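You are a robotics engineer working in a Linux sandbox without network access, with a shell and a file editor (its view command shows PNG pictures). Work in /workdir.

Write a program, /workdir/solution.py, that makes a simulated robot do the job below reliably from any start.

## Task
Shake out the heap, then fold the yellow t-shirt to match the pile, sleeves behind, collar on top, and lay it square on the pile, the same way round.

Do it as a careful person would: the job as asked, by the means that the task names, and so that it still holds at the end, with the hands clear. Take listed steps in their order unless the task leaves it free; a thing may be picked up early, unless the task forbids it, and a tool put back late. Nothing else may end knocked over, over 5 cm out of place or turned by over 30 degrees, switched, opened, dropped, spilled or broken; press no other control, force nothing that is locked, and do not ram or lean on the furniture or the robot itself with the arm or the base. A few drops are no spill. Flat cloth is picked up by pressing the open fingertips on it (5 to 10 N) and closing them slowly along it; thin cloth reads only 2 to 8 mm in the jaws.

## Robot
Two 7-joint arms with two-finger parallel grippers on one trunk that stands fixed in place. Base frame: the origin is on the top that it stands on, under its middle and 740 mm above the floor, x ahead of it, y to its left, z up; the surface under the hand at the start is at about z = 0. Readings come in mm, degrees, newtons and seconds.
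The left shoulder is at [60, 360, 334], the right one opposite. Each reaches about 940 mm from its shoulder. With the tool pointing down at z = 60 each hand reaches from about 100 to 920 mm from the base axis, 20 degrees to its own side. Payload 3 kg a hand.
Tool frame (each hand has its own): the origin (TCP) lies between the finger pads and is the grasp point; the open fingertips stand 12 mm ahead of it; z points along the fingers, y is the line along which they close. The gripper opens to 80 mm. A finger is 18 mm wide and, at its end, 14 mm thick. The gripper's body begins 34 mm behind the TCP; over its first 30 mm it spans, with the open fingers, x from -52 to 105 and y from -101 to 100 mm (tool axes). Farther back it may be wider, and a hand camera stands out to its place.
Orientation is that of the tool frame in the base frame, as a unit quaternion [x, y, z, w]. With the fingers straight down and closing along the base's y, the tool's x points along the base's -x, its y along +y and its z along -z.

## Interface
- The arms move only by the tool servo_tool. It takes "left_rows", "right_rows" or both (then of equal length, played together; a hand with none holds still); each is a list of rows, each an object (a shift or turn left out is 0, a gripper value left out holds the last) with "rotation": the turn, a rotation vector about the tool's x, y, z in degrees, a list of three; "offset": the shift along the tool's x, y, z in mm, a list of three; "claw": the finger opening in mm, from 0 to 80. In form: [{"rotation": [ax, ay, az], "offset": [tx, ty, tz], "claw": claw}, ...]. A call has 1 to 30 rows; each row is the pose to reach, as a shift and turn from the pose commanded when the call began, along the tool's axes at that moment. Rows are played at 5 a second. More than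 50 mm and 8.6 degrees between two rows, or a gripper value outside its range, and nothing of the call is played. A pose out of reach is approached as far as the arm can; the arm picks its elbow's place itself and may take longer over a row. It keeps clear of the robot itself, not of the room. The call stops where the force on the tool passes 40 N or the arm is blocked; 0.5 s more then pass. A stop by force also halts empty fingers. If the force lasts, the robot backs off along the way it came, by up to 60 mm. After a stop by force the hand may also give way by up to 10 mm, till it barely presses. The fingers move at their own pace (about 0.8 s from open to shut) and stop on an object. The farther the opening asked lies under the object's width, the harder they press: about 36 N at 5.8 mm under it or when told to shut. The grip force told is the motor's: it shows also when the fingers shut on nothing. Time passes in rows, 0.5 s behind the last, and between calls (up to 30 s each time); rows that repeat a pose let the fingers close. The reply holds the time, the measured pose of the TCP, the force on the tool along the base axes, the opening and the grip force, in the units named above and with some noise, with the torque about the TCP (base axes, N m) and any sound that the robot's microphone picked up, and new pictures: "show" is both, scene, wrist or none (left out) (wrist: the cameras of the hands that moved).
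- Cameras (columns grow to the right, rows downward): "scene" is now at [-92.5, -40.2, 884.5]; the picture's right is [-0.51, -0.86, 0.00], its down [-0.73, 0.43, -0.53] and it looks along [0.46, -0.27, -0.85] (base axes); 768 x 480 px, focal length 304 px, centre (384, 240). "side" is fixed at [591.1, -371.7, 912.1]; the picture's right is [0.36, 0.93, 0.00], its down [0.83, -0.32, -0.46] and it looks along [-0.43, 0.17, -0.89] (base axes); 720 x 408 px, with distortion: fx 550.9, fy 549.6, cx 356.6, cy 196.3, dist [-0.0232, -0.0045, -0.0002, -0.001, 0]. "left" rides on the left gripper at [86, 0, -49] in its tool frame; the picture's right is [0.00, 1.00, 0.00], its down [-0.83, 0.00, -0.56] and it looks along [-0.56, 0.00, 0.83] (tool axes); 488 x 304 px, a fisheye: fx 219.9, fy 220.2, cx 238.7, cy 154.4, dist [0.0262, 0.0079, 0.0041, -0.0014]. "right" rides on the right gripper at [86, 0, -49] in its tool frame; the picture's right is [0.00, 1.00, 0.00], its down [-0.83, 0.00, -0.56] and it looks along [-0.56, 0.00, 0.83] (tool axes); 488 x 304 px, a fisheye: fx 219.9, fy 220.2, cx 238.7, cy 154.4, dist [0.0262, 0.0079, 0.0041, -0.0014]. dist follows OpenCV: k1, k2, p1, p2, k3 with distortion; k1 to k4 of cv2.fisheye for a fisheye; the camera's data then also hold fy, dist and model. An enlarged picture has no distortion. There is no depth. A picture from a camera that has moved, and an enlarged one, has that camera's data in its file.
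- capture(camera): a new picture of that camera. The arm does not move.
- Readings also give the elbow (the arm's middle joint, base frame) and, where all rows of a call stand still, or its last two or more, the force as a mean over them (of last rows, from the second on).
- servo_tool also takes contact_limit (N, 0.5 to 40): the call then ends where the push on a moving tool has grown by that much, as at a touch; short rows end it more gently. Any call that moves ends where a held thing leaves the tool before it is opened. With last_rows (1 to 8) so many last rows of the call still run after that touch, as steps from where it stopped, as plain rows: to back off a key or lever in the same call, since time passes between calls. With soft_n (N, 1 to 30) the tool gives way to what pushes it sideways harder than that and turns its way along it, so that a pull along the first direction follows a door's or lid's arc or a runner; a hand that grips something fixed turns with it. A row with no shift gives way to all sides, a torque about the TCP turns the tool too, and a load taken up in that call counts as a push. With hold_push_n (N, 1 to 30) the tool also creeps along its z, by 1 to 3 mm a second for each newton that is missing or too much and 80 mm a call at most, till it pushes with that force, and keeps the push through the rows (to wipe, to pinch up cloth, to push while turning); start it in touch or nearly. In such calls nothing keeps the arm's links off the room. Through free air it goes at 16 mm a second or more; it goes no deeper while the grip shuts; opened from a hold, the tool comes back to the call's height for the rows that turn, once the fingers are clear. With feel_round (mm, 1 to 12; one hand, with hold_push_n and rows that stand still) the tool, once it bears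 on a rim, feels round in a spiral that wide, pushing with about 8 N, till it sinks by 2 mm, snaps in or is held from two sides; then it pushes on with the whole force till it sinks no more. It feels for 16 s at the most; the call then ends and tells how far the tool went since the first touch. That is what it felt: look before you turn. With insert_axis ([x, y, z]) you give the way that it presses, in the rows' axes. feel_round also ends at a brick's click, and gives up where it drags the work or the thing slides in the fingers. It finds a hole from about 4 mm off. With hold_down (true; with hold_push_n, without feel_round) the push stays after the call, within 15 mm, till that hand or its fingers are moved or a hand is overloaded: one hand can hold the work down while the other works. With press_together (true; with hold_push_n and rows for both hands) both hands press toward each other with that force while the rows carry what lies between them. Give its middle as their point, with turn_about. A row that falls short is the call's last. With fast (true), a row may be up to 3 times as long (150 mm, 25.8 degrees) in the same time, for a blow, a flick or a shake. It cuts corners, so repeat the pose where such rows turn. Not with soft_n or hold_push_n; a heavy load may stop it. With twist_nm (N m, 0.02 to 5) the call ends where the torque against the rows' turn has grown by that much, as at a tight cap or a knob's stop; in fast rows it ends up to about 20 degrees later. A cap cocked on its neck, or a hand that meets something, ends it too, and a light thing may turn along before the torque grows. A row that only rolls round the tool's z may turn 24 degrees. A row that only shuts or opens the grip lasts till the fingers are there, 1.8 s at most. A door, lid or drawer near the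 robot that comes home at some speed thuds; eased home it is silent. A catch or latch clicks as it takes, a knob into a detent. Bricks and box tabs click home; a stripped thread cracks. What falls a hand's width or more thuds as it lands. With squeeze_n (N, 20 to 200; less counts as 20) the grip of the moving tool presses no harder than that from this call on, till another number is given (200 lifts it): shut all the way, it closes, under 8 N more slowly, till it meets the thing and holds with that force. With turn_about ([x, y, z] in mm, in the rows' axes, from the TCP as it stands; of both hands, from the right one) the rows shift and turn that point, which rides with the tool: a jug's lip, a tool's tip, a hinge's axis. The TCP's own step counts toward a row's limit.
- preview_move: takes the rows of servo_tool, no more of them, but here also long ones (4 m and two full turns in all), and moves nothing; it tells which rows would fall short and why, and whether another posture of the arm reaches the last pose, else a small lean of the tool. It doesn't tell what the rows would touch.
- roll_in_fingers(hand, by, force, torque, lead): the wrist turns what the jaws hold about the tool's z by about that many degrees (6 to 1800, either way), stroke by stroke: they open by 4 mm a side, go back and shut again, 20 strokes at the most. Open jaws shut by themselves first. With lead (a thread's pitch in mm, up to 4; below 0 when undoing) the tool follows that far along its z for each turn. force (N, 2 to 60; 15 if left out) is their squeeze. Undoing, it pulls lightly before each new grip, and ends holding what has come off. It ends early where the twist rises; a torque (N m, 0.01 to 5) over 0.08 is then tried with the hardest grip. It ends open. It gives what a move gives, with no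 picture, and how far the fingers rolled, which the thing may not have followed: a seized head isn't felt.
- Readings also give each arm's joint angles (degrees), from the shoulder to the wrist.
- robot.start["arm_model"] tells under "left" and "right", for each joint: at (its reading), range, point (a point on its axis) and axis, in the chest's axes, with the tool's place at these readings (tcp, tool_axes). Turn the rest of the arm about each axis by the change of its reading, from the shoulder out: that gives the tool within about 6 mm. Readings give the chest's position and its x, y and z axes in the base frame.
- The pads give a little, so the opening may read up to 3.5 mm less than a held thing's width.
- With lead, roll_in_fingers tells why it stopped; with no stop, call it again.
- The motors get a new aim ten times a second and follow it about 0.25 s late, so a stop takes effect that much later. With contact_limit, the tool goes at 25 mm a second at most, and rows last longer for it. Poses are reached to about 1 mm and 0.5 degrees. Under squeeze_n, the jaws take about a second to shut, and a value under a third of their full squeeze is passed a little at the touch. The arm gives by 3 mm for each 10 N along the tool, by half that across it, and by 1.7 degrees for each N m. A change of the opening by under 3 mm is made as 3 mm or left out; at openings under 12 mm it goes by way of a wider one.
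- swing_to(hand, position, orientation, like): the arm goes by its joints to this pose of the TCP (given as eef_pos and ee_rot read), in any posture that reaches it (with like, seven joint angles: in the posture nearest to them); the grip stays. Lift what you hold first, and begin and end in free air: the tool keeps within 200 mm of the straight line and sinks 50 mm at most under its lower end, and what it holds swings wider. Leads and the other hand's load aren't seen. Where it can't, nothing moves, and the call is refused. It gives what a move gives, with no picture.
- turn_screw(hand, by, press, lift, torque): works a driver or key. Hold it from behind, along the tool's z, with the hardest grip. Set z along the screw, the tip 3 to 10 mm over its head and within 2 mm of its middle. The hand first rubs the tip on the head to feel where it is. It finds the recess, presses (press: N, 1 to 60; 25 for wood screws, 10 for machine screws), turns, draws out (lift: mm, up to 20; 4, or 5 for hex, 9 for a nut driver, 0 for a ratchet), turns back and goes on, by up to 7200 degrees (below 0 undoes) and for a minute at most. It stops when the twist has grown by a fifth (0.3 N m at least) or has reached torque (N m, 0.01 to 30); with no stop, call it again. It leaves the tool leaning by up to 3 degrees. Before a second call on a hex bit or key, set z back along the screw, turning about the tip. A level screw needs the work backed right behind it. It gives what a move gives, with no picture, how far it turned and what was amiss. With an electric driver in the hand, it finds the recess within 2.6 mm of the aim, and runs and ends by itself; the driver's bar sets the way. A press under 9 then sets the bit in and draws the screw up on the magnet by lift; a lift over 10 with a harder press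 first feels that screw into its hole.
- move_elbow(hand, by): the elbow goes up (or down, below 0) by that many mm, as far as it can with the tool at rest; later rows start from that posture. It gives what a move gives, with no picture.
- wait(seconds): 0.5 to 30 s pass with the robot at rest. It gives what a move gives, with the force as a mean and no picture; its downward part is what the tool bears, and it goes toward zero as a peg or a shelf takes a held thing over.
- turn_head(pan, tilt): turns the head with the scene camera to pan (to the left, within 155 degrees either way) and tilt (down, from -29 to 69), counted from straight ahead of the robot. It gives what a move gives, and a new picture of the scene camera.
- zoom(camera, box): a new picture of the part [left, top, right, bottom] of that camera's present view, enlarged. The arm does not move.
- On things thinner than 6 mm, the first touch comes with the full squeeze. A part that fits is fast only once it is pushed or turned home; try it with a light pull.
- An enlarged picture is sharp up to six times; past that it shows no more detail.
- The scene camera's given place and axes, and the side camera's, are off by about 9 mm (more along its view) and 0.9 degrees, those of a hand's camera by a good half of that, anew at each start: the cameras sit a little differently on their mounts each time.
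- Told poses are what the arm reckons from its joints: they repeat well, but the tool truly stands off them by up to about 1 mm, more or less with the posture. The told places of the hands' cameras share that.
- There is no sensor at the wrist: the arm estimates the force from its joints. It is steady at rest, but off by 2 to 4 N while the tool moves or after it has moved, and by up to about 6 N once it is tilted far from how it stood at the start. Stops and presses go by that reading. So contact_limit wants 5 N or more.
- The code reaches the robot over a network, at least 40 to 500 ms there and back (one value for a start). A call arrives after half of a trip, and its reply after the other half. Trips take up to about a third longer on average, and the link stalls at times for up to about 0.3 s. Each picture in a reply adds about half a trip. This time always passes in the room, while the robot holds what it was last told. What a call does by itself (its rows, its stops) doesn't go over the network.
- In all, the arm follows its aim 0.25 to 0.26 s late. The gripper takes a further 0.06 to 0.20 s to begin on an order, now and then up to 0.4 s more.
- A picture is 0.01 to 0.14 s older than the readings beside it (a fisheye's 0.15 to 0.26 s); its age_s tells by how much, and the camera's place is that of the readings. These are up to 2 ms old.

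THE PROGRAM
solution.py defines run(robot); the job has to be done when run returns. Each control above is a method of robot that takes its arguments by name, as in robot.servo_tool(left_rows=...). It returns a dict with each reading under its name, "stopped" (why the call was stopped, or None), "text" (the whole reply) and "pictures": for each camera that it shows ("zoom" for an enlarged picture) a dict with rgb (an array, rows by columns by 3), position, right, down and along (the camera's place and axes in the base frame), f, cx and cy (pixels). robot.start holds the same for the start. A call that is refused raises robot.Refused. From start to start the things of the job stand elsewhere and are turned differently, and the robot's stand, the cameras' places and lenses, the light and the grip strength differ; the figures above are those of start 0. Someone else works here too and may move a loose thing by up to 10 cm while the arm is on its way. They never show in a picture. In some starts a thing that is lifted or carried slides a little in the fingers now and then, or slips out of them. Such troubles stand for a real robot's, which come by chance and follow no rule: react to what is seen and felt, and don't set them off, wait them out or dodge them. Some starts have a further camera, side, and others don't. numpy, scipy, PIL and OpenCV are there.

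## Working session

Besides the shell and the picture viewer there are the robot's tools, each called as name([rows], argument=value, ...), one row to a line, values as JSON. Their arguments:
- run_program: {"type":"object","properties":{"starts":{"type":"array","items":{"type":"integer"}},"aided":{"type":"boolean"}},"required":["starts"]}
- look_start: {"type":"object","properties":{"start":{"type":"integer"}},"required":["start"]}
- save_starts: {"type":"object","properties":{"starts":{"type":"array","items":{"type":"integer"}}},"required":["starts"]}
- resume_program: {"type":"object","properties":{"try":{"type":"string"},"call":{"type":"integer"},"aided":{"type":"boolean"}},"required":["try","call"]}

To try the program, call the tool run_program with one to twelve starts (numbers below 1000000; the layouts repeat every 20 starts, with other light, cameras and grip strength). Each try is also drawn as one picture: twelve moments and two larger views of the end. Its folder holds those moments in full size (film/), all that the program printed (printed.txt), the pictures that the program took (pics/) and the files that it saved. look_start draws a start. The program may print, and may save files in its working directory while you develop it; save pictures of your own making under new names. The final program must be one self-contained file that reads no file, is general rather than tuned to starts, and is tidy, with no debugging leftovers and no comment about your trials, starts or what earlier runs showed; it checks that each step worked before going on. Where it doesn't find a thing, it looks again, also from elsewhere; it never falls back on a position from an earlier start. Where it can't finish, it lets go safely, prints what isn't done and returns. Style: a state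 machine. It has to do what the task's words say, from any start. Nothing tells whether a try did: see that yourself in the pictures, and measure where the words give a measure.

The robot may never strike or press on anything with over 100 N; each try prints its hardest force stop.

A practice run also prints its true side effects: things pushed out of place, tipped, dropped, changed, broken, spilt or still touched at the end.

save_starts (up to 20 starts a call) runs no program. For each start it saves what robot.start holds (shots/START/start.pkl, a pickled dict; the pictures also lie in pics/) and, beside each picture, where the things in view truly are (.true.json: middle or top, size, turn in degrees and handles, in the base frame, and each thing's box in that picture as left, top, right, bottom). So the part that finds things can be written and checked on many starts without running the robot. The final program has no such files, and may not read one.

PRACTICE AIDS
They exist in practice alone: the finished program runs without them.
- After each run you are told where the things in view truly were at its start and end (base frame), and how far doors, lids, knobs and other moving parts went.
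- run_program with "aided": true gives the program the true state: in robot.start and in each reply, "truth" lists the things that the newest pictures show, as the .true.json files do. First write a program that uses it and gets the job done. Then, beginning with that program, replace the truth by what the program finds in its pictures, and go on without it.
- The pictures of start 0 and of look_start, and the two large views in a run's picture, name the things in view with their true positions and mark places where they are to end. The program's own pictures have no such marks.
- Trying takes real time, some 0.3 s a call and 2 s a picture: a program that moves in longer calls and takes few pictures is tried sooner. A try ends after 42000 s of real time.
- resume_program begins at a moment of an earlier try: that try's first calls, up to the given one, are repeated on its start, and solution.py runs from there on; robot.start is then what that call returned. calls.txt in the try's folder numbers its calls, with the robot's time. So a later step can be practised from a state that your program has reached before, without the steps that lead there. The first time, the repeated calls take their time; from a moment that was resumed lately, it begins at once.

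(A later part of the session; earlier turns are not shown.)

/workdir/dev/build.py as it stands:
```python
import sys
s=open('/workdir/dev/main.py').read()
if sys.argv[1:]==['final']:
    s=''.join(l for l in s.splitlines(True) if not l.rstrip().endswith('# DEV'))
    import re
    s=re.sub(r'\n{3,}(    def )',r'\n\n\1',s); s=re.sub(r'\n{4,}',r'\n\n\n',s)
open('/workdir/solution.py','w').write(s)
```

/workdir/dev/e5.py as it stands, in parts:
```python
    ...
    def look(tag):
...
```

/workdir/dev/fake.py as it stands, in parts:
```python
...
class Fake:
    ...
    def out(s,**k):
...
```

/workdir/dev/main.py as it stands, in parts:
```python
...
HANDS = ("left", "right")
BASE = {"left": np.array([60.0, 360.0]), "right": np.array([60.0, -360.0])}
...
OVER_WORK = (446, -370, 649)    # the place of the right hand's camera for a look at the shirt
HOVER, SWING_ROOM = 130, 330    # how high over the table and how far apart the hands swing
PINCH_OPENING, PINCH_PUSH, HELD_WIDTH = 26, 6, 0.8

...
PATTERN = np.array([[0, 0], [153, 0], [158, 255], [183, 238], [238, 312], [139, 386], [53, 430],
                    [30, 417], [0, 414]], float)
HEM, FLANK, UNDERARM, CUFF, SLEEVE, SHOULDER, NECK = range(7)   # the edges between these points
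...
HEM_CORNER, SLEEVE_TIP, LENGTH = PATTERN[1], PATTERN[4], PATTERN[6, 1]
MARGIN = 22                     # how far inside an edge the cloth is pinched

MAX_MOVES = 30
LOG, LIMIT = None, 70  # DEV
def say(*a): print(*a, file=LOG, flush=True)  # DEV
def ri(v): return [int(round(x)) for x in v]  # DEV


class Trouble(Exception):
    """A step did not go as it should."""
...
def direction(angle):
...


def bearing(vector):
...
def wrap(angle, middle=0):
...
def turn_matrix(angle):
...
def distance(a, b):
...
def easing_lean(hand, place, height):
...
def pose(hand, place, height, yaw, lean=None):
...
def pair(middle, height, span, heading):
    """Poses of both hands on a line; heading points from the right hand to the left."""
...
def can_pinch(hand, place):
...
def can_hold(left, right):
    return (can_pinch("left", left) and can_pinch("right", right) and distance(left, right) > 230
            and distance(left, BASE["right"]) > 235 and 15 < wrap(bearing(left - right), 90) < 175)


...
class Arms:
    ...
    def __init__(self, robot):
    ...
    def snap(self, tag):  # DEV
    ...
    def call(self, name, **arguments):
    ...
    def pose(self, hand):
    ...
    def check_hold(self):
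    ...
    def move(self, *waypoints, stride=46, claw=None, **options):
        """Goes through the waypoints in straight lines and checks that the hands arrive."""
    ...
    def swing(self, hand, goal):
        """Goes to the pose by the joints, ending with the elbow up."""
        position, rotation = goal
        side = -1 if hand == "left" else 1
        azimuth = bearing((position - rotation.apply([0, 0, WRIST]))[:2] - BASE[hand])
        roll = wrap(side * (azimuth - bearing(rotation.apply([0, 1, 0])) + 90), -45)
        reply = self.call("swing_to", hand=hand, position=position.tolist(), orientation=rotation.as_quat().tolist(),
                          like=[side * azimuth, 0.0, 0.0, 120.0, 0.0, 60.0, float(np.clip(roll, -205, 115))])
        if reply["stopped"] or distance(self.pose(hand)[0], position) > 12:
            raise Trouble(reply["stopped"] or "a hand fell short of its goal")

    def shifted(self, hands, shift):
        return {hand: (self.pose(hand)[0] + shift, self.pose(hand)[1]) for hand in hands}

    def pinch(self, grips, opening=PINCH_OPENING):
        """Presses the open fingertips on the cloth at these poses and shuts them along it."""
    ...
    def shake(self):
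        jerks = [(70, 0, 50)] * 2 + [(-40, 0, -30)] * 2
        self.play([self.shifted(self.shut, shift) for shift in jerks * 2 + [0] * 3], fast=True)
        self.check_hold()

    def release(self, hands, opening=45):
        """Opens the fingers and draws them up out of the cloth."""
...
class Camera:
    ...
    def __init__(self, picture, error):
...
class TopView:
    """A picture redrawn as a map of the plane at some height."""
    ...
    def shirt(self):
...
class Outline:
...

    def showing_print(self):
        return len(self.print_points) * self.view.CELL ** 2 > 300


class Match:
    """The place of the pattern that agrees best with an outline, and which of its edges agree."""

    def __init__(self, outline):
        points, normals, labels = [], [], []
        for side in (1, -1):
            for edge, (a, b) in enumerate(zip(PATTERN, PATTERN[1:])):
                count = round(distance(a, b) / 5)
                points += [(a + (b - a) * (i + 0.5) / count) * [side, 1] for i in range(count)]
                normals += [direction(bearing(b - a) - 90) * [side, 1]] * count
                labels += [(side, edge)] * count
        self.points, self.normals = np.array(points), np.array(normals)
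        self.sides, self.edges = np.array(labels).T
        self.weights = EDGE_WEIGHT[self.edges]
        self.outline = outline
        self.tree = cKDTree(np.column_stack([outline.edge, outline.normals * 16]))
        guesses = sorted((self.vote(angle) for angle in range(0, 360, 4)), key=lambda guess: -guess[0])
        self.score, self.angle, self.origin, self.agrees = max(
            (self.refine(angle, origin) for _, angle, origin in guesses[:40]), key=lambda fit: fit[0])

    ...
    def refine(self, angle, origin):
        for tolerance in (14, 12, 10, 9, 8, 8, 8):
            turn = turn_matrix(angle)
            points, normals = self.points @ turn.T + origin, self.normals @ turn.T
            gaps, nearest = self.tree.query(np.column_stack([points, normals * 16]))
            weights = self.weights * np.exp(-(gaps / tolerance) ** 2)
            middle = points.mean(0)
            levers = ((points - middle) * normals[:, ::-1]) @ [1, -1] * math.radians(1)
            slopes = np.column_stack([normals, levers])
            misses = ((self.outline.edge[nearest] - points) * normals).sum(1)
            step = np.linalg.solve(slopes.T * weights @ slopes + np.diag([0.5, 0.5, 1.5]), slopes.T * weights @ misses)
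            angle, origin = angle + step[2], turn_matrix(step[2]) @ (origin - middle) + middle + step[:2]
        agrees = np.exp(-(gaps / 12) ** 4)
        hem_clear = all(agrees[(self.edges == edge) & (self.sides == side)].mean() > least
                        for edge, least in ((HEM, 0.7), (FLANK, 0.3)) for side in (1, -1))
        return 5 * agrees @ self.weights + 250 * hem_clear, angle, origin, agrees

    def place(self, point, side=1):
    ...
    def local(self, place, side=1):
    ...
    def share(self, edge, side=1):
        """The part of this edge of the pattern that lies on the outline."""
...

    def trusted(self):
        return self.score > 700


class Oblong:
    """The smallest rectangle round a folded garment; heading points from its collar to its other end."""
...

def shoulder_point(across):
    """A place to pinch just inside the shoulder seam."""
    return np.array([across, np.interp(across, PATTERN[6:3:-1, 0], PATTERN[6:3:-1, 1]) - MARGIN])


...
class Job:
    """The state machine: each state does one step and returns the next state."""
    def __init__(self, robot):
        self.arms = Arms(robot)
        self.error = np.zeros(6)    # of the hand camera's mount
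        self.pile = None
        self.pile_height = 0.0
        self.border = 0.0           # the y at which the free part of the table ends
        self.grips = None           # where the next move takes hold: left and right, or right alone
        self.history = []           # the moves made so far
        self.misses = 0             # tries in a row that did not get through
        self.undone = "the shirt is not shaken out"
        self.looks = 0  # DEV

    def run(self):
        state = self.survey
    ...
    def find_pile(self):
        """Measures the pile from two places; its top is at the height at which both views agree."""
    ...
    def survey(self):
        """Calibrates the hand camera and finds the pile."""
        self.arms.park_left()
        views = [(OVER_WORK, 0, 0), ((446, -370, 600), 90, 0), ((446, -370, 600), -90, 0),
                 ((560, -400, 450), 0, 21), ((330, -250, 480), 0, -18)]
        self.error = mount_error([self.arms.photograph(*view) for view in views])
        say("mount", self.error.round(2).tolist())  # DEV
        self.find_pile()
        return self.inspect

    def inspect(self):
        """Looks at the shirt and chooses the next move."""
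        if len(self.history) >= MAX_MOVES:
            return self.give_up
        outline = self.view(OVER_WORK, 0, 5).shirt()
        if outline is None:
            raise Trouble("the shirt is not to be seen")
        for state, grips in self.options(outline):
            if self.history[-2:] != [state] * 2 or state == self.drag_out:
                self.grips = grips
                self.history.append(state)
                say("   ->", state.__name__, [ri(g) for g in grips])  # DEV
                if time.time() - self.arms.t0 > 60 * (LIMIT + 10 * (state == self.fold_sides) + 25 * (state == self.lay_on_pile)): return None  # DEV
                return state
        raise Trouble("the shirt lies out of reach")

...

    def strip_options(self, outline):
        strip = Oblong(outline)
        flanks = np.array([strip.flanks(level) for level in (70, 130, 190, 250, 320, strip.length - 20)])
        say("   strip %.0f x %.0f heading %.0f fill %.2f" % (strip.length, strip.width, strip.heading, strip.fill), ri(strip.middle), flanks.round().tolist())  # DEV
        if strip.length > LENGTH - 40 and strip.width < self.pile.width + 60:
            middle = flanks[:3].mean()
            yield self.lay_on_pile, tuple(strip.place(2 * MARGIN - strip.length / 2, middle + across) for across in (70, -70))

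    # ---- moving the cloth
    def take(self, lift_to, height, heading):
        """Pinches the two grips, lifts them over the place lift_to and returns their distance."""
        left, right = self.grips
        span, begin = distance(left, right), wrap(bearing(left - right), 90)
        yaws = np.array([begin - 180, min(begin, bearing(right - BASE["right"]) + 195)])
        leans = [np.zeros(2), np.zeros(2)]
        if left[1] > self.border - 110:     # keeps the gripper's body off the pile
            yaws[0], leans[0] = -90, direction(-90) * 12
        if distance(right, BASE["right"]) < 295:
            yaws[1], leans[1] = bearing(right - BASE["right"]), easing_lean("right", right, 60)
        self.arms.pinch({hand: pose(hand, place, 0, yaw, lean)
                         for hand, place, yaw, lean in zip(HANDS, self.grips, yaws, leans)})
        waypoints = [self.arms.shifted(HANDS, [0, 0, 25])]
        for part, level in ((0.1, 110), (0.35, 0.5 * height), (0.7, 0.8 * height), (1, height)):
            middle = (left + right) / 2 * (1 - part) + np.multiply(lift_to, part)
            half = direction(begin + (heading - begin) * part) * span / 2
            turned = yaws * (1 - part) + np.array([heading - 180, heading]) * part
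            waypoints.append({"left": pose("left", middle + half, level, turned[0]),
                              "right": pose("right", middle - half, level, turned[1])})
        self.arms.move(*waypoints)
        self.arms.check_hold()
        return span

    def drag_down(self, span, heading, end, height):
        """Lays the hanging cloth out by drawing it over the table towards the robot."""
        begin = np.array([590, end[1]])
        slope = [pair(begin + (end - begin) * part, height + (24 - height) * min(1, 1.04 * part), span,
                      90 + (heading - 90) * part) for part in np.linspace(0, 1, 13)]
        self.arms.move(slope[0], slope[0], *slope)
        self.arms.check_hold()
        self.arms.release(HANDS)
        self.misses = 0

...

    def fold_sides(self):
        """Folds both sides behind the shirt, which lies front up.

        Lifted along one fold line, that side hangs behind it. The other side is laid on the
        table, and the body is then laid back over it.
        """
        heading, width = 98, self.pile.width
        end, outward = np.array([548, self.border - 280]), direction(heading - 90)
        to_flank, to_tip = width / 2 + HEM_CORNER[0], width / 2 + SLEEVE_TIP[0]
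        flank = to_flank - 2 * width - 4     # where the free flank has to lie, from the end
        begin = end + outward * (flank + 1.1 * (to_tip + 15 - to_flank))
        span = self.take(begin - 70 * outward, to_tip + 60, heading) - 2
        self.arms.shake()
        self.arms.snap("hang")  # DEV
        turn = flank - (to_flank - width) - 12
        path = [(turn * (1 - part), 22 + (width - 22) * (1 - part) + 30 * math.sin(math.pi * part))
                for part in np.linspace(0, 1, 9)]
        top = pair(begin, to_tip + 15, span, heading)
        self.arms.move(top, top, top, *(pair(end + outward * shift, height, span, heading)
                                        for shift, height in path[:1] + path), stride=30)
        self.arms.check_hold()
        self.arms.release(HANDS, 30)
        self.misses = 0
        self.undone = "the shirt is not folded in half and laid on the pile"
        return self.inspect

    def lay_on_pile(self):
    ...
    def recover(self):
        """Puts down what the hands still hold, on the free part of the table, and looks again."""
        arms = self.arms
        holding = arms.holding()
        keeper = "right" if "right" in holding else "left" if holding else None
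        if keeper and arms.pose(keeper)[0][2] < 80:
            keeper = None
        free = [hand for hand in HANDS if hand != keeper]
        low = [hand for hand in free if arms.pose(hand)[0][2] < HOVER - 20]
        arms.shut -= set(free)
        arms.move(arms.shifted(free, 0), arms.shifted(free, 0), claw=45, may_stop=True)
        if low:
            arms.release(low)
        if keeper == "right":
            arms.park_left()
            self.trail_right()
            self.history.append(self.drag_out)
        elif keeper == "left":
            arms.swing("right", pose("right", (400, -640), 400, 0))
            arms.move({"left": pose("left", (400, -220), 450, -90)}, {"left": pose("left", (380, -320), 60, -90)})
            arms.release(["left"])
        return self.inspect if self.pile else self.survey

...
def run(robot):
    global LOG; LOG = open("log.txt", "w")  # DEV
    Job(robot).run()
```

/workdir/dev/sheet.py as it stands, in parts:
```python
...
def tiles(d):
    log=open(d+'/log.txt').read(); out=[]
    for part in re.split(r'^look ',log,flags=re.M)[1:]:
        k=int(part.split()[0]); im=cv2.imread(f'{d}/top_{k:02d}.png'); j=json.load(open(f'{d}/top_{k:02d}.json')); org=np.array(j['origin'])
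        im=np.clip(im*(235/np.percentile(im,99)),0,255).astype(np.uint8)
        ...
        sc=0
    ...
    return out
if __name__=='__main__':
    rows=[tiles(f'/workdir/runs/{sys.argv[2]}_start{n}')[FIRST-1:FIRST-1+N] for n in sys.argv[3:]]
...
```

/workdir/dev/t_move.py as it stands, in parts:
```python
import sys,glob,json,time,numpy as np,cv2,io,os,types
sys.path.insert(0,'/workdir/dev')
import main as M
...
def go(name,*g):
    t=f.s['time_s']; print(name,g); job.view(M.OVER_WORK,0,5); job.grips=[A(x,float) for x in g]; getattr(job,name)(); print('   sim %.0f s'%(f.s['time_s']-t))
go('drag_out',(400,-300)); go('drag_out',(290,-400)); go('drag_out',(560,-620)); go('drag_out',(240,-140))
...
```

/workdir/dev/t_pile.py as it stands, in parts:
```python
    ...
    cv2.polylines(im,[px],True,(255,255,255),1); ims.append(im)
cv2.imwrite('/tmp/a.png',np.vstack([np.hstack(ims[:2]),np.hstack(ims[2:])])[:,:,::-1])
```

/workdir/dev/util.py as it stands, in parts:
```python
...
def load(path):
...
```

```bash
cd /workdir; python3 - <<'EOF'
s=open('dev/main.py').read()
def rep(a,b):
    global s
    assert s.count(a)==1,(s.count(a),a)
    s=s.replace(a,b)
def between(a,b,new):
    global s
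    i=s.index(a); j=s.index(b,i); s=s[:i]+new+s[j:]
rep("PINCH_OPENING, PINCH_PUSH, HELD_WIDTH = 26, 6, 0.8","PINCH_OPENING, PINCH_PUSH, HELD_WIDTH = 26, 7.5, 0.8")
between('        reply = self.call("swing_to"','    def shifted','''        posture = [side * azimuth, 0.0, 0.0, 120.0, 0.0, 60.0, float(np.clip(roll, -205, 115))]
        for _ in range(3):
            try:
                reply = self.call("swing_to", hand=hand, position=position.tolist(),
                                  orientation=rotation.as_quat().tolist(), like=posture)
            except Trouble:     # no way was found and nothing moved
                say("   no way")  # DEV
                continue
            if reply["stopped"] or distance(self.pose(hand)[0], position) > 12:
                raise Trouble(reply["stopped"] or "a hand fell short of its goal")
            return
        self.move({hand: goal})

''')
rep('''    def showing_print(self):
''','''    def foothold(self, place, yaw):
        """The place nearest to this one at which both open fingertips stand well on the cloth."""
        near = self.points[np.linalg.norm(self.points - place, axis=1) < 22]
        cloth, edge = cKDTree(self.points), cKDTree(self.edge)
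        for shift in (-1, 0, 1):
            tips = near + shift * (PINCH_OPENING / 2 + 7) * direction(yaw + 90)
            near = near[(cloth.query(tips)[0] < self.view.CELL) & (edge.query(tips)[0] > 8)]
        return min(near, key=lambda point: distance(point, place), default=place)

    def showing_print(self):
''')
rep('''    def __init__(self, outline):
        points, normals, labels = [], [], []
''','''    def __init__(self, outline, expected_angle=None):
        points, normals, labels = [], [], []
''')
rep('''        self.outline = outline
        self.tree''','''        self.outline, self.expected_angle = outline, expected_angle
        self.tree''')
rep('''        return 5 * agrees @ self.weights + 250 * hem_clear, angle, origin, agrees
''','''        as_expected = self.expected_angle is not None and abs(wrap(angle - self.expected_angle)) < 22
        return 5 * agrees @ self.weights + 250 * hem_clear + 200 * as_expected, angle, origin, agrees
''')
rep('''        self.grips = None           # where the next move takes hold: left and right, or right alone
        self.history = []           # the moves made so far
''','''        self.outline = None         # of the shirt, as last seen
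        self.hold = None            # the name of the hold that the next move takes
        self.grips = None           # its places: left and right, or right alone
        self.history = []           # the holds of the moves made so far
''')
rep('''        self.looks = 0  # DEV
''','''        self.looks = 0  # DEV
        self.variant = int(abs(robot.start.get("left_eef_pos", [0])[0]) * 10)  # DEV
''')
between('        outline = self.view(OVER_WORK, 0, 5).shirt()','    def strip_options','''        self.outline = self.view(OVER_WORK, 0, 5).shirt()
        if self.outline is None:
            raise Trouble("the shirt is not to be seen")
        for self.hold, self.grips, state in self.options():
            patience = PATIENCE.get(self.hold, 1)
            if self.history[-patience:] != [self.hold] * patience:
                say("   ->", self.hold, [ri(g) for g in self.grips])  # DEV
                if time.time() - self.arms.t0 > 60 * (LIMIT + 10 * (state == self.fold_sides) + 25 * (state == self.lay_on_pile)): return None  # DEV
                return state
        raise Trouble("the shirt lies out of reach")

    def options(self):
        """The moves that the shirt allows as it lies, best first: (hold, places to pinch, state)."""
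        outline, last = self.outline, self.history[-1] if self.history else None
        corners = outline.corners(inset=24 + 7 * min(self.misses, 3))
        if last == "fold line":
            yield from self.strip_options()
        match = Match(outline, 3 if last == "side" else None)
        say("   match %d angle %d" % (match.score, wrap(match.angle)), ri(match.origin), [[round(float(match.share(e, s)), 1) for e in range(7)] for s in (1, -1)], "print", len(outline.print_points) * 2.25, "area", outline.area)  # DEV
        json.dump([match.score, match.angle, match.origin.tolist()], open(f"fit_{self.looks:02d}.json", "w"))  # DEV
        if match.trusted():
            yield from ((hold, grips, state) for hold, grips, state in self.pattern_options(match, corners)
                        if all(grip is not None for grip in grips) and can_hold(*grips))
        ends = [(a, b) for a in corners for b in corners if can_hold(a[1], b[1])]
        if last == "point" and ends:
            a, b = max(ends, key=lambda end: distance(end[0][0], end[1][0]) - 500 * (end[0][2] + end[1][2]))
            yield "ends", (a[1], b[1]), self.spread
        middle = outline.points.mean(0)
        tips = sorted(corners, key=lambda corner: 500 * corner[2] - distance(corner[0], middle))
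        places = [place for _, place, _ in tips if can_pinch("right", place)]
        if places:
            yield "point", (places[self.misses // 2 % len(places)],), self.drag_out

    def pattern_options(self, match, corners):
        def hem_corner(side):
            near = [place for tip, place, _ in corners if distance(match.local(tip, side), HEM_CORNER) < 80]
            return near[0] if near else None

        def sleeve_tip(side):
            across, along = np.reshape([match.local(tip, side) for tip, _, _ in corners], (-1, 2)).T
            outward = np.where((along > 160) & (along < LENGTH), across, 0)
            return corners[outward.argmax()][1] if outward.max(initial=0) > HEM_CORNER[0] + 25 else None

        shoulder_clear = match.share(SHOULDER) > 0.6 and match.share(SLEEVE) > 0.3
        if (shoulder_clear and self.outline.showing_print()
                and match.share(HEM) > 0.7 and match.share(FLANK) > 0.5 and match.share(HEM, -1) > 0.5):
            across = self.pile.width / 2 + 2
            yield "fold line", (match.place(shoulder_point(across)), match.place([across, MARGIN])), self.fold_sides
        if self.variant % 2:  # DEV
            yield "side", (sleeve_tip(1), hem_corner(1)), self.turn_over  # DEV
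        for across in range(135, 50, -10) if shoulder_clear else ():
            yield "side", (match.place(shoulder_point(across)), hem_corner(1)), self.turn_over
        yield "side", (sleeve_tip(1), hem_corner(1)), self.turn_over
        for side in (1, -1):
            yield "diagonal", (sleeve_tip(side), hem_corner(-side)), self.spread
        for side in (1, -1):
            yield "sleeves", (sleeve_tip(side), sleeve_tip(-side)), self.spread

''')
rep('''    def strip_options(self, outline):
        strip = Oblong(outline)
''','''    def strip_options(self):
        strip = Oblong(self.outline)
''')
rep('''            yield self.lay_on_pile, tuple(strip.place(2 * MARGIN - strip.length / 2, middle + across) for across in (70, -70))
''','''            yield "collar", [strip.place(2 * MARGIN - strip.length / 2, middle + across) for across in (70, -70)], self.lay_on_pile
''')
rep("MAX_MOVES = 30\n",'''MAX_MOVES = 30
PATIENCE = {"point": MAX_MOVES, "side": 5}      # how often in a row a hold may be used, if more than once
''')
rep('''        span, begin = distance(left, right), wrap(bearing(left - right), 90)
        yaws =''','''        begin = wrap(bearing(left - right), 90)
        yaws =''')
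rep('''        self.arms.pinch({hand: pose(hand, place, 0, yaw, lean)
                         for hand, place, yaw, lean in zip(HANDS, self.grips, yaws, leans)})
''','''        left, right = places = [self.outline.foothold(place, yaw) for place, yaw in zip(self.grips, yaws)]
        span, begin = distance(left, right), wrap(bearing(left - right), 90)
        say("   foothold", ri(left - self.grips[0]), ri(right - self.grips[1]), "yaws", ri(yaws))  # DEV
        self.arms.pinch({hand: pose(hand, place, 0, yaw, lean)
                         for hand, place, yaw, lean in zip(HANDS, places, yaws, leans)})
''')
between('    def drag_down','    def fold_sides','''    def moved(self):
        self.history.append(self.hold)
        self.misses = 0
        return self.inspect

    def drag_down(self, span, end, height):
        """Lays the hanging cloth out by drawing it over the table towards the robot."""
        begin = np.array([625, end[1]])
        slope = [pair(begin + (end - begin) * part, height + (24 - height) * min(1, 1.06 * part), span, 95 + 5 * part)
                 for part in np.linspace(0, 1, 15)]
        self.arms.move(slope[0], slope[0], *slope)
        self.arms.check_hold()
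        self.arms.release(HANDS)

    def drag_out(self):
        """Lifts the shirt by one point, shakes it out and lays it down lengthwise."""
        place, = self.grips
        yaw = bearing(place - BASE["right"])
        place = self.outline.foothold(place, yaw)
        self.arms.pinch({"right": pose("right", place, 0, yaw, easing_lean("right", place, 60))})
        self.arms.move(self.arms.shifted(["right"], [0, 0, 30]),
                       {"right": pose("right", (place + [420, -560]) / 2, 300, 0)},
                       {"right": pose("right", (420, -560), 560, 0)})
        self.arms.shake()
        self.trail_right()
        return self.moved()

    def trail_right(self):
        self.arms.move({"right": pose("right", (420, -625), 530, 0)},
                       {"right": pose("right", (420, self.border - 85), 40, 0)})
        self.arms.release(["right"])

    def spread(self):
        """Lifts the shirt by two corners, pulls them taut, shakes it and lays it out."""
        middle = np.array([450.0, self.border - 275])
        self.take(middle, 440, 90)
        self.arms.move(pair(middle, 440, 515, 90), stride=10, contact_limit=5, may_stop=True)
        self.arms.check_hold()
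        span = distance(self.arms.pose("left")[0], self.arms.pose("right")[0]) - 12
        self.arms.move(pair(middle, 440, span, 90))
        self.arms.shake()
        if span > 400:
            self.drag_down(span, np.array([255, self.border - 35 - span / 2]), 350)
        else:
            self.drag_down(span, np.array([260, middle[1] - 40]), 400)
        return self.moved()

    def turn_over(self):
        """Lifts the shirt by its far side and lays it flat, other face up."""
        y = self.border - 320
        span = self.take((450, y), 450, 90) - 2
        self.arms.shake()
        self.arms.snap("side")  # DEV
        self.drag_down(span, np.array([235, y]), 390)
        self.undone = "the shirt is not folded"
        return self.moved()

''')
rep('''        self.misses = 0
        self.undone = "the shirt is not folded in half and laid on the pile"
        return self.inspect
''','''        self.undone = "the shirt is not folded in half and laid on the pile"
        return self.moved()
''')
rep("self.history.append(self.drag_out)",'self.history.append("point")')
rep("LOG, LIMIT = None, 70","LOG, LIMIT = None, 85")
rep('''    Job(robot).run()''','''    Job(robot).run()''')
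rep('''        self.find_pile()
        return self.inspect''','''        self.find_pile()
        say("variant", self.variant % 2)  # DEV
        return self.inspect''')
open('dev/main.py','w').write(s)
s=open('dev/t_move.py').read()
s=s.replace("job.view(M.OVER_WORK,0,5);","job.view(M.OVER_WORK,0,5); job.outline=types.SimpleNamespace(foothold=lambda p,y:p);")
open('dev/t_move.py','w').write(s)
EOF
cat > dev/t_opt.py <<'EOF'
"""python3 dev/t_opt.py RUN start.look[:last] ... : what the present policy would choose on saved top views."""
import sys,glob,json,time,numpy as np,cv2,io,os,types
sys.path.insert(0,'/workdir/dev')
import main as M
os.makedirs('/tmp/w',exist_ok=True); os.chdir('/tmp/w')
def view(run,n,k):
    d=f'/workdir/runs/{run}_start{n}'; v=M.TopView.__new__(M.TopView); v.origin=np.array(json.load(open(f'{d}/top_{k:02d}.json'))['origin'])
    rgb=cv2.imread(f'{d}/top_{k:02d}.png')[:,:,::-1].copy(); org=v.origin
    def resample(c,h):
        v.origin=org; v.places=org-1.5*np.moveaxis(np.mgrid[:420,:534],0,-1); return rgb
    v.resample=resample; M.TopView.__init__(v,types.SimpleNamespace(position=[0,org[1]-400]),5); return v
if __name__=='__main__':
    ims=[]
    for a in sys.argv[2:]:
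        a,_,last=a.partition(':'); n,k=map(int,a.split('.')); M.LOG=io.StringIO()
        job=M.Job(types.SimpleNamespace(start={})); job.border=-70; job.pile=types.SimpleNamespace(width=181,length=221); job.variant=int(os.environ.get('V',0))
        job.history=[last.replace('_',' ')] if last else []
        v=view(sys.argv[1],n,k); job.view=lambda *a:v; job.arms.t0=time.time(); job.inspect(); o=job.outline
        im=np.clip(v.rgb*(230/np.percentile(v.rgb,99)),0,255).astype(np.uint8)
        px=lambda q:tuple(((v.origin-q)/1.5)[::-1].round().astype(int).tolist())
        sc,an,org=json.load(open('fit_00.json'))
        cv2.polylines(im,[np.array([px(q) for q in np.vstack([M.PATTERN,M.PATTERN[::-1]*[-1,1]])@M.turn_matrix(an).T+org])],True,(0,0,255),1)
        g=job.grips; yaw=M.bearing(g[0]-g[1]) if len(g)>1 else M.bearing(g[0]-M.BASE['right'])
        for q,c in zip(g[::-1],((255,0,0),(0,160,0))):
            f=o.foothold(q,yaw); cv2.circle(im,px(q),2,(0,0,0),-1)
            for sg in(-1,1): cv2.circle(im,px(f+sg*20*M.direction(yaw+90)),5,c,-1)
        cv2.putText(im,'%s %s %d'%(a,job.hold,sc),(5,30),0,1,(255,255,255),2)
        ims.append(cv2.resize(im,None,fx=.6,fy=.6,interpolation=cv2.INTER_AREA))
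        if os.environ.get('LOG'): print(a,M.LOG.getvalue())
    ims+=[np.zeros_like(ims[0])]*(-len(ims)%6)
    cv2.imwrite('/tmp/a.png',np.vstack([np.hstack(ims[i:i+6]) for i in range(0,len(ims),6)])[:,:,::-1])
EOF
V=1 python3 dev/t_opt.py 010 0.1 1.1 3.1 6.1 0.5:point 1.2:point 0.3:ends 0.4:sleeves 3.8:ends 5.7:sleeves 6.5:ends 6.6:side 7.5:ends 7.6:sleeves 8.3:ends 8.6:diagonal 9.5:ends 14.6:ends; python3 dev/t_move.py 2>&1 | grep -v LIMIT | head -30
```

```text
survey
[357.77315897  21.77995139] -14.311149597167969 -56.98092919194535 -70.0 22.5
drag_out ((400, -300),)
   sim 21 s
drag_out ((290, -400),)
   sim 21 s
drag_out ((560, -620),)
   sim 20 s
drag_out ((240, -140),)
   IK? right [ 262. -192.  107.] [-0.17 -0.11 -0.98] [ 45.  -3.   0. 172.   2.  21.  -1.]
   IK? right [ 274. -219.  139.] [-0.2  -0.1  -0.97] [ 45.  -3.   0. 172.   2.  21.  -1.]
   sim 21 s
spread ((430, -170), (420, -590))
   sim 26 s
spread ((230, -130), (560, -520))
   sim 28 s
spread ((540, -200), (290, -590))
   sim 28 s
spread ((230, -130), (290, -590))
   sim 28 s
turn_over ((520, -200), (520, -570))
   IK? left [ 520. -205.  500.] [ 0.  0. -1.] [ 55.  26.   0.  65.  -0.  89. -35.]
   IK? left [ 520. -205.  500.] [ 0.  0. -1.] [ 55.  26.   0.  65.  -0.  89. -35.]
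   IK? left [ 520. -205.  500.] [ 0.  0. -1.] [ 58.  20.   0.  79.  -0.  81. -32.]
   IK? left [ 520. -205.  500.] [ 0.  0. -1.] [ 58.  20.   0.  79.  -0.  81. -32.]
   sim 26 s
fold_sides ((450, -210), (470, -580))
   sim 28 s
(366, 38) -30
lay_on_pile ((508, -195), (370, -214))
```

View /tmp/a.png

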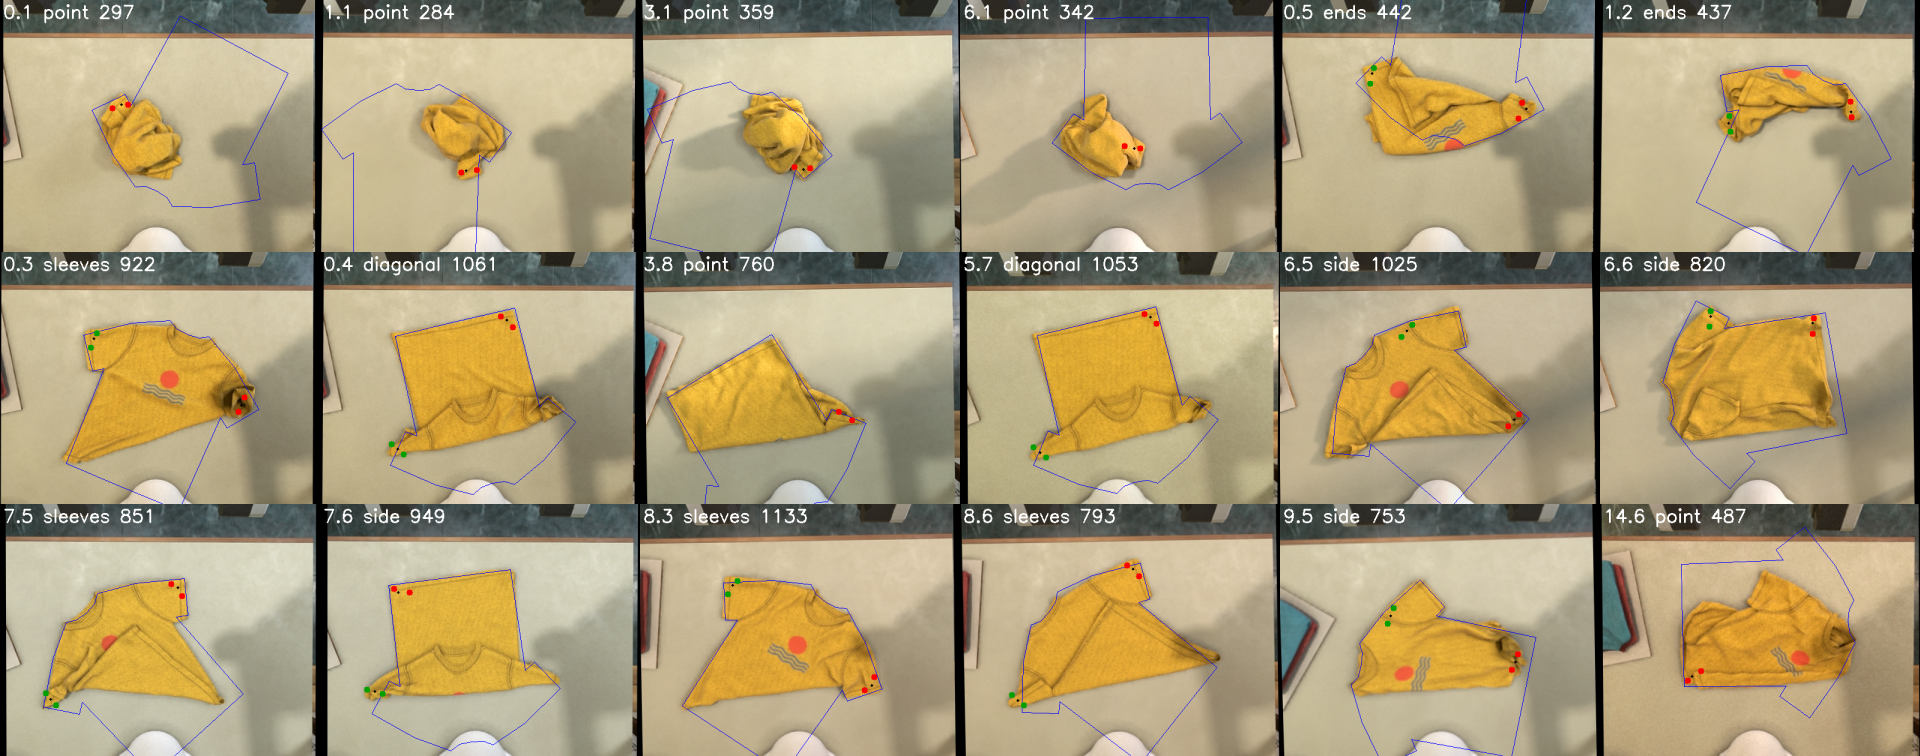

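```bash
cd /workdir; cat > /tmp/t.py <<'EOF'
import sys; sys.path.insert(0,'/workdir/dev')
from t_opt import *
for n,k in ((7,5),(8,6)):
    o=view('010',n,k).shirt(); m=M.Match(o)
    print([(M.ri(c[0]),M.ri(c[1]),round(c[2],2),M.ri(m.local(c[0]))) for c in o.corners(24)],[M.ri(m.place(M.shoulder_point(a))) for a in (135,55)],[round(m.share(e),1) for e in range(7)])
EOF
python3 /tmp/t.py
```

```text
[([195, -81], [212, -97], np.float64(0.17), [-235, 312]), ([205, -525], [217, -504], np.float64(0.2), [100, 20]), ([509, -430], [491, -414], np.float64(0.3), [234, 309]), ([417, -435], [430, -414], np.float64(0.34), [176, 238]), ([477, -210], [458, -224], np.float64(0.39), [50, 433]), ([402, -135], [387, -154], np.float64(0.39), [-56, 429])] [[484, -318], [461, -231]] [np.float64(0.0), np.float64(0.0), np.float64(0.7), np.float64(1.0), np.float64(1.0), np.float64(1.0), np.float64(0.8)]
[([201, -93], [210, -115], np.float64(0.21), [-241, 350]), ([316, -619], [318, -595], np.float64(0.21), [176, 10]), ([559, -413], [538, -402], np.float64(0.32), [238, 322]), ([474, -447], [479, -424], np.float64(0.35), [192, 242]), ([464, -208], [445, -224], np.float64(0.38), [36, 423]), ([385, -146], [374, -167], np.float64(0.38), [-64, 423])] [[506, -314], [468, -233]] [np.float64(0.0), np.float64(0.7), np.float64(0.9), np.float64(0.9), np.float64(0.7), np.float64(0.4), np.float64(0.4)]
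```

```bash
cd /workdir; python3 - <<'EOF'
s=open('dev/main.py').read()
def rep(a,b):
    global s
    assert s.count(a)==1,(s.count(a),a)
    s=s.replace(a,b)
rep("15 < wrap(bearing(left - right), 90) < 175","15 < wrap(bearing(left - right), 90) < 155")
rep('''        shoulder_clear = match.share(SHOULDER) > 0.6 and match.share(SLEEVE) > 0.3
        if (shoulder_clear and self.outline.showing_print()
                and match.share(HEM) > 0.7 and match.share(FLANK) > 0.5 and match.share(HEM, -1) > 0.5):
            across = self.pile.width / 2 + 2
            yield "fold line", (match.place(shoulder_point(across)), match.place([across, MARGIN])), self.fold_sides
''','''        def shoulder(across):
            return match.inside_edge(across, np.interp(across, PATTERN[6:3:-1, 0], PATTERN[6:3:-1, 1]))

        if (self.outline.showing_print() and match.share(SHOULDER) > 0.5 and match.share(SLEEVE) > 0.3
                and match.share(HEM) > 0.7 and match.share(FLANK) > 0.5 and match.share(HEM, -1) > 0.5):
            across = self.pile.width / 2 + 2
            yield "fold line", (shoulder(across), match.inside_edge(across, 0)), self.fold_sides
''')
rep('''        for across in range(135, 50, -10) if shoulder_clear else ():
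            yield "side", (match.place(shoulder_point(across)), hem_corner(1)), self.turn_over
''','''        for across in range(135, 60, -10):
            yield "side", (shoulder(across), hem_corner(1)), self.turn_over
''')
i=s.index('def shoulder_point'); j=s.index('# ----',i); s=s[:i]+s[j:]
rep('''    def trusted(self):
''','''    def inside_edge(self, across, along):
        """A place to pinch where the outline crosses this line of the pattern near its hem or shoulder."""
        edge = self.local(self.outline.edge)
        crossing = edge[(np.abs(edge[:, 0] - across) < 2.5) & (np.abs(edge[:, 1] - along) < 25), 1]
        if not len(crossing):
            return None
        return self.place([across, crossing.mean() + math.copysign(MARGIN, LENGTH / 2 - along)])

    def trusted(self):
''')
rep("jerks = [(70, 0, 50)] * 2 + [(-40, 0, -30)] * 2","jerks = [(55, 0, 45)] * 2 + [(-55, 0, -35)] * 2")
rep('''        y = self.border - 320
        span = self.take((450, y), 450, 90) - 2
''','''        y = self.border - 305
        span = self.take((410, y), 425, 90) - 2
''')
rep('''{"right": pose("right", (place + [420, -560]) / 2, 300, 0)},''','''{"right": pose("right", (410, 0.8 * place[1] - 110), 220, 0)},''')
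open('dev/main.py','w').write(s)
EOF
V=1 python3 dev/t_opt.py 010 0.3:ends 0.4:sleeves 5.6:ends 6.5:ends 6.6:side 7.5:ends 7.6:sleeves 8.3:ends 8.6:diagonal 8.7:ends 9.5:ends 16.6:ends; python3 dev/t_move.py 2>&1 | grep -v LIMIT | grep -E "IK|Err|ELB|LIKE"
```

```text
(no output)
```

View /tmp/a.png

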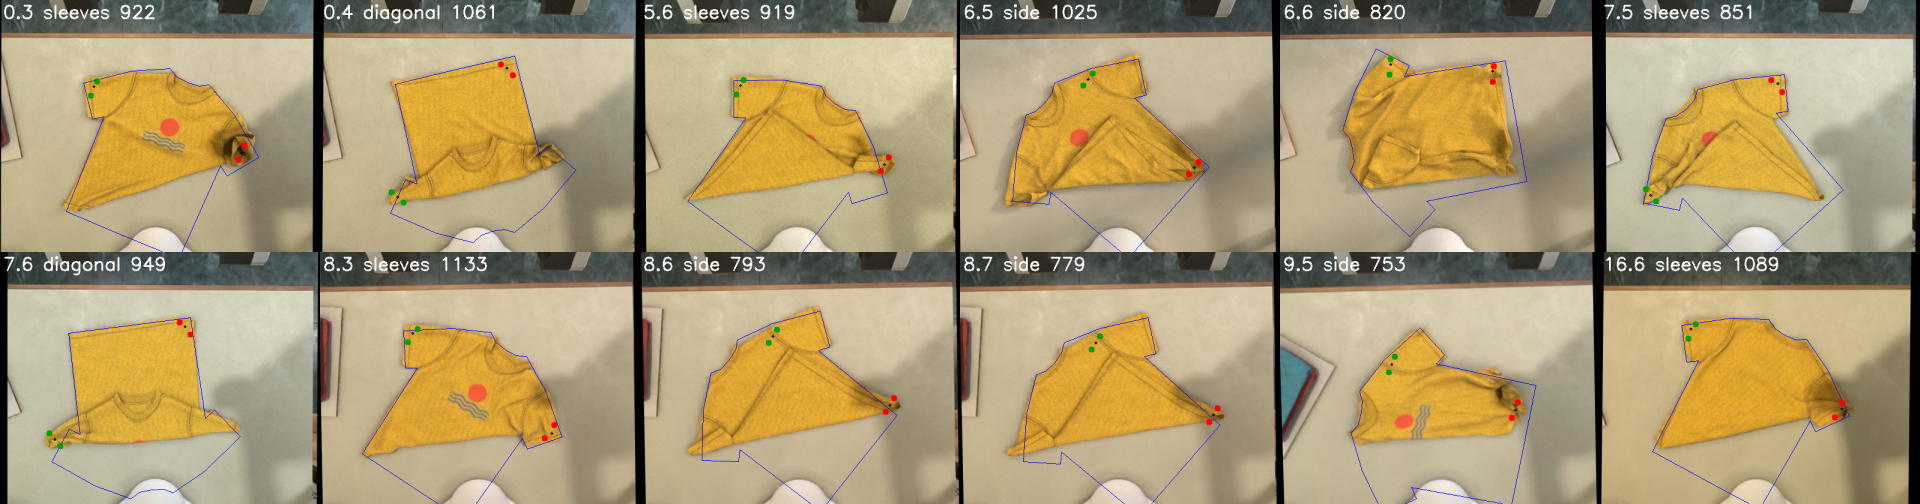

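```bash
cd /workdir; python3 dev/build.py; python3 -c "import solution"; python3 - <<'EOF'
import pickle
print({n:int(abs(pickle.load(open(f'/workdir/shots/{n}/start.pkl','rb'))["left_eef_pos"][0])*10)%2 for n in range(20)})
EOF
```

```text
{0: 0, 1: 1, 2: 1, 3: 1, 4: 1, 5: 1, 6: 1, 7: 0, 8: 1, 9: 1, 10: 1, 11: 0, 12: 0, 13: 0, 14: 1, 15: 0, 16: 0, 17: 0, 18: 0, 19: 1}
```

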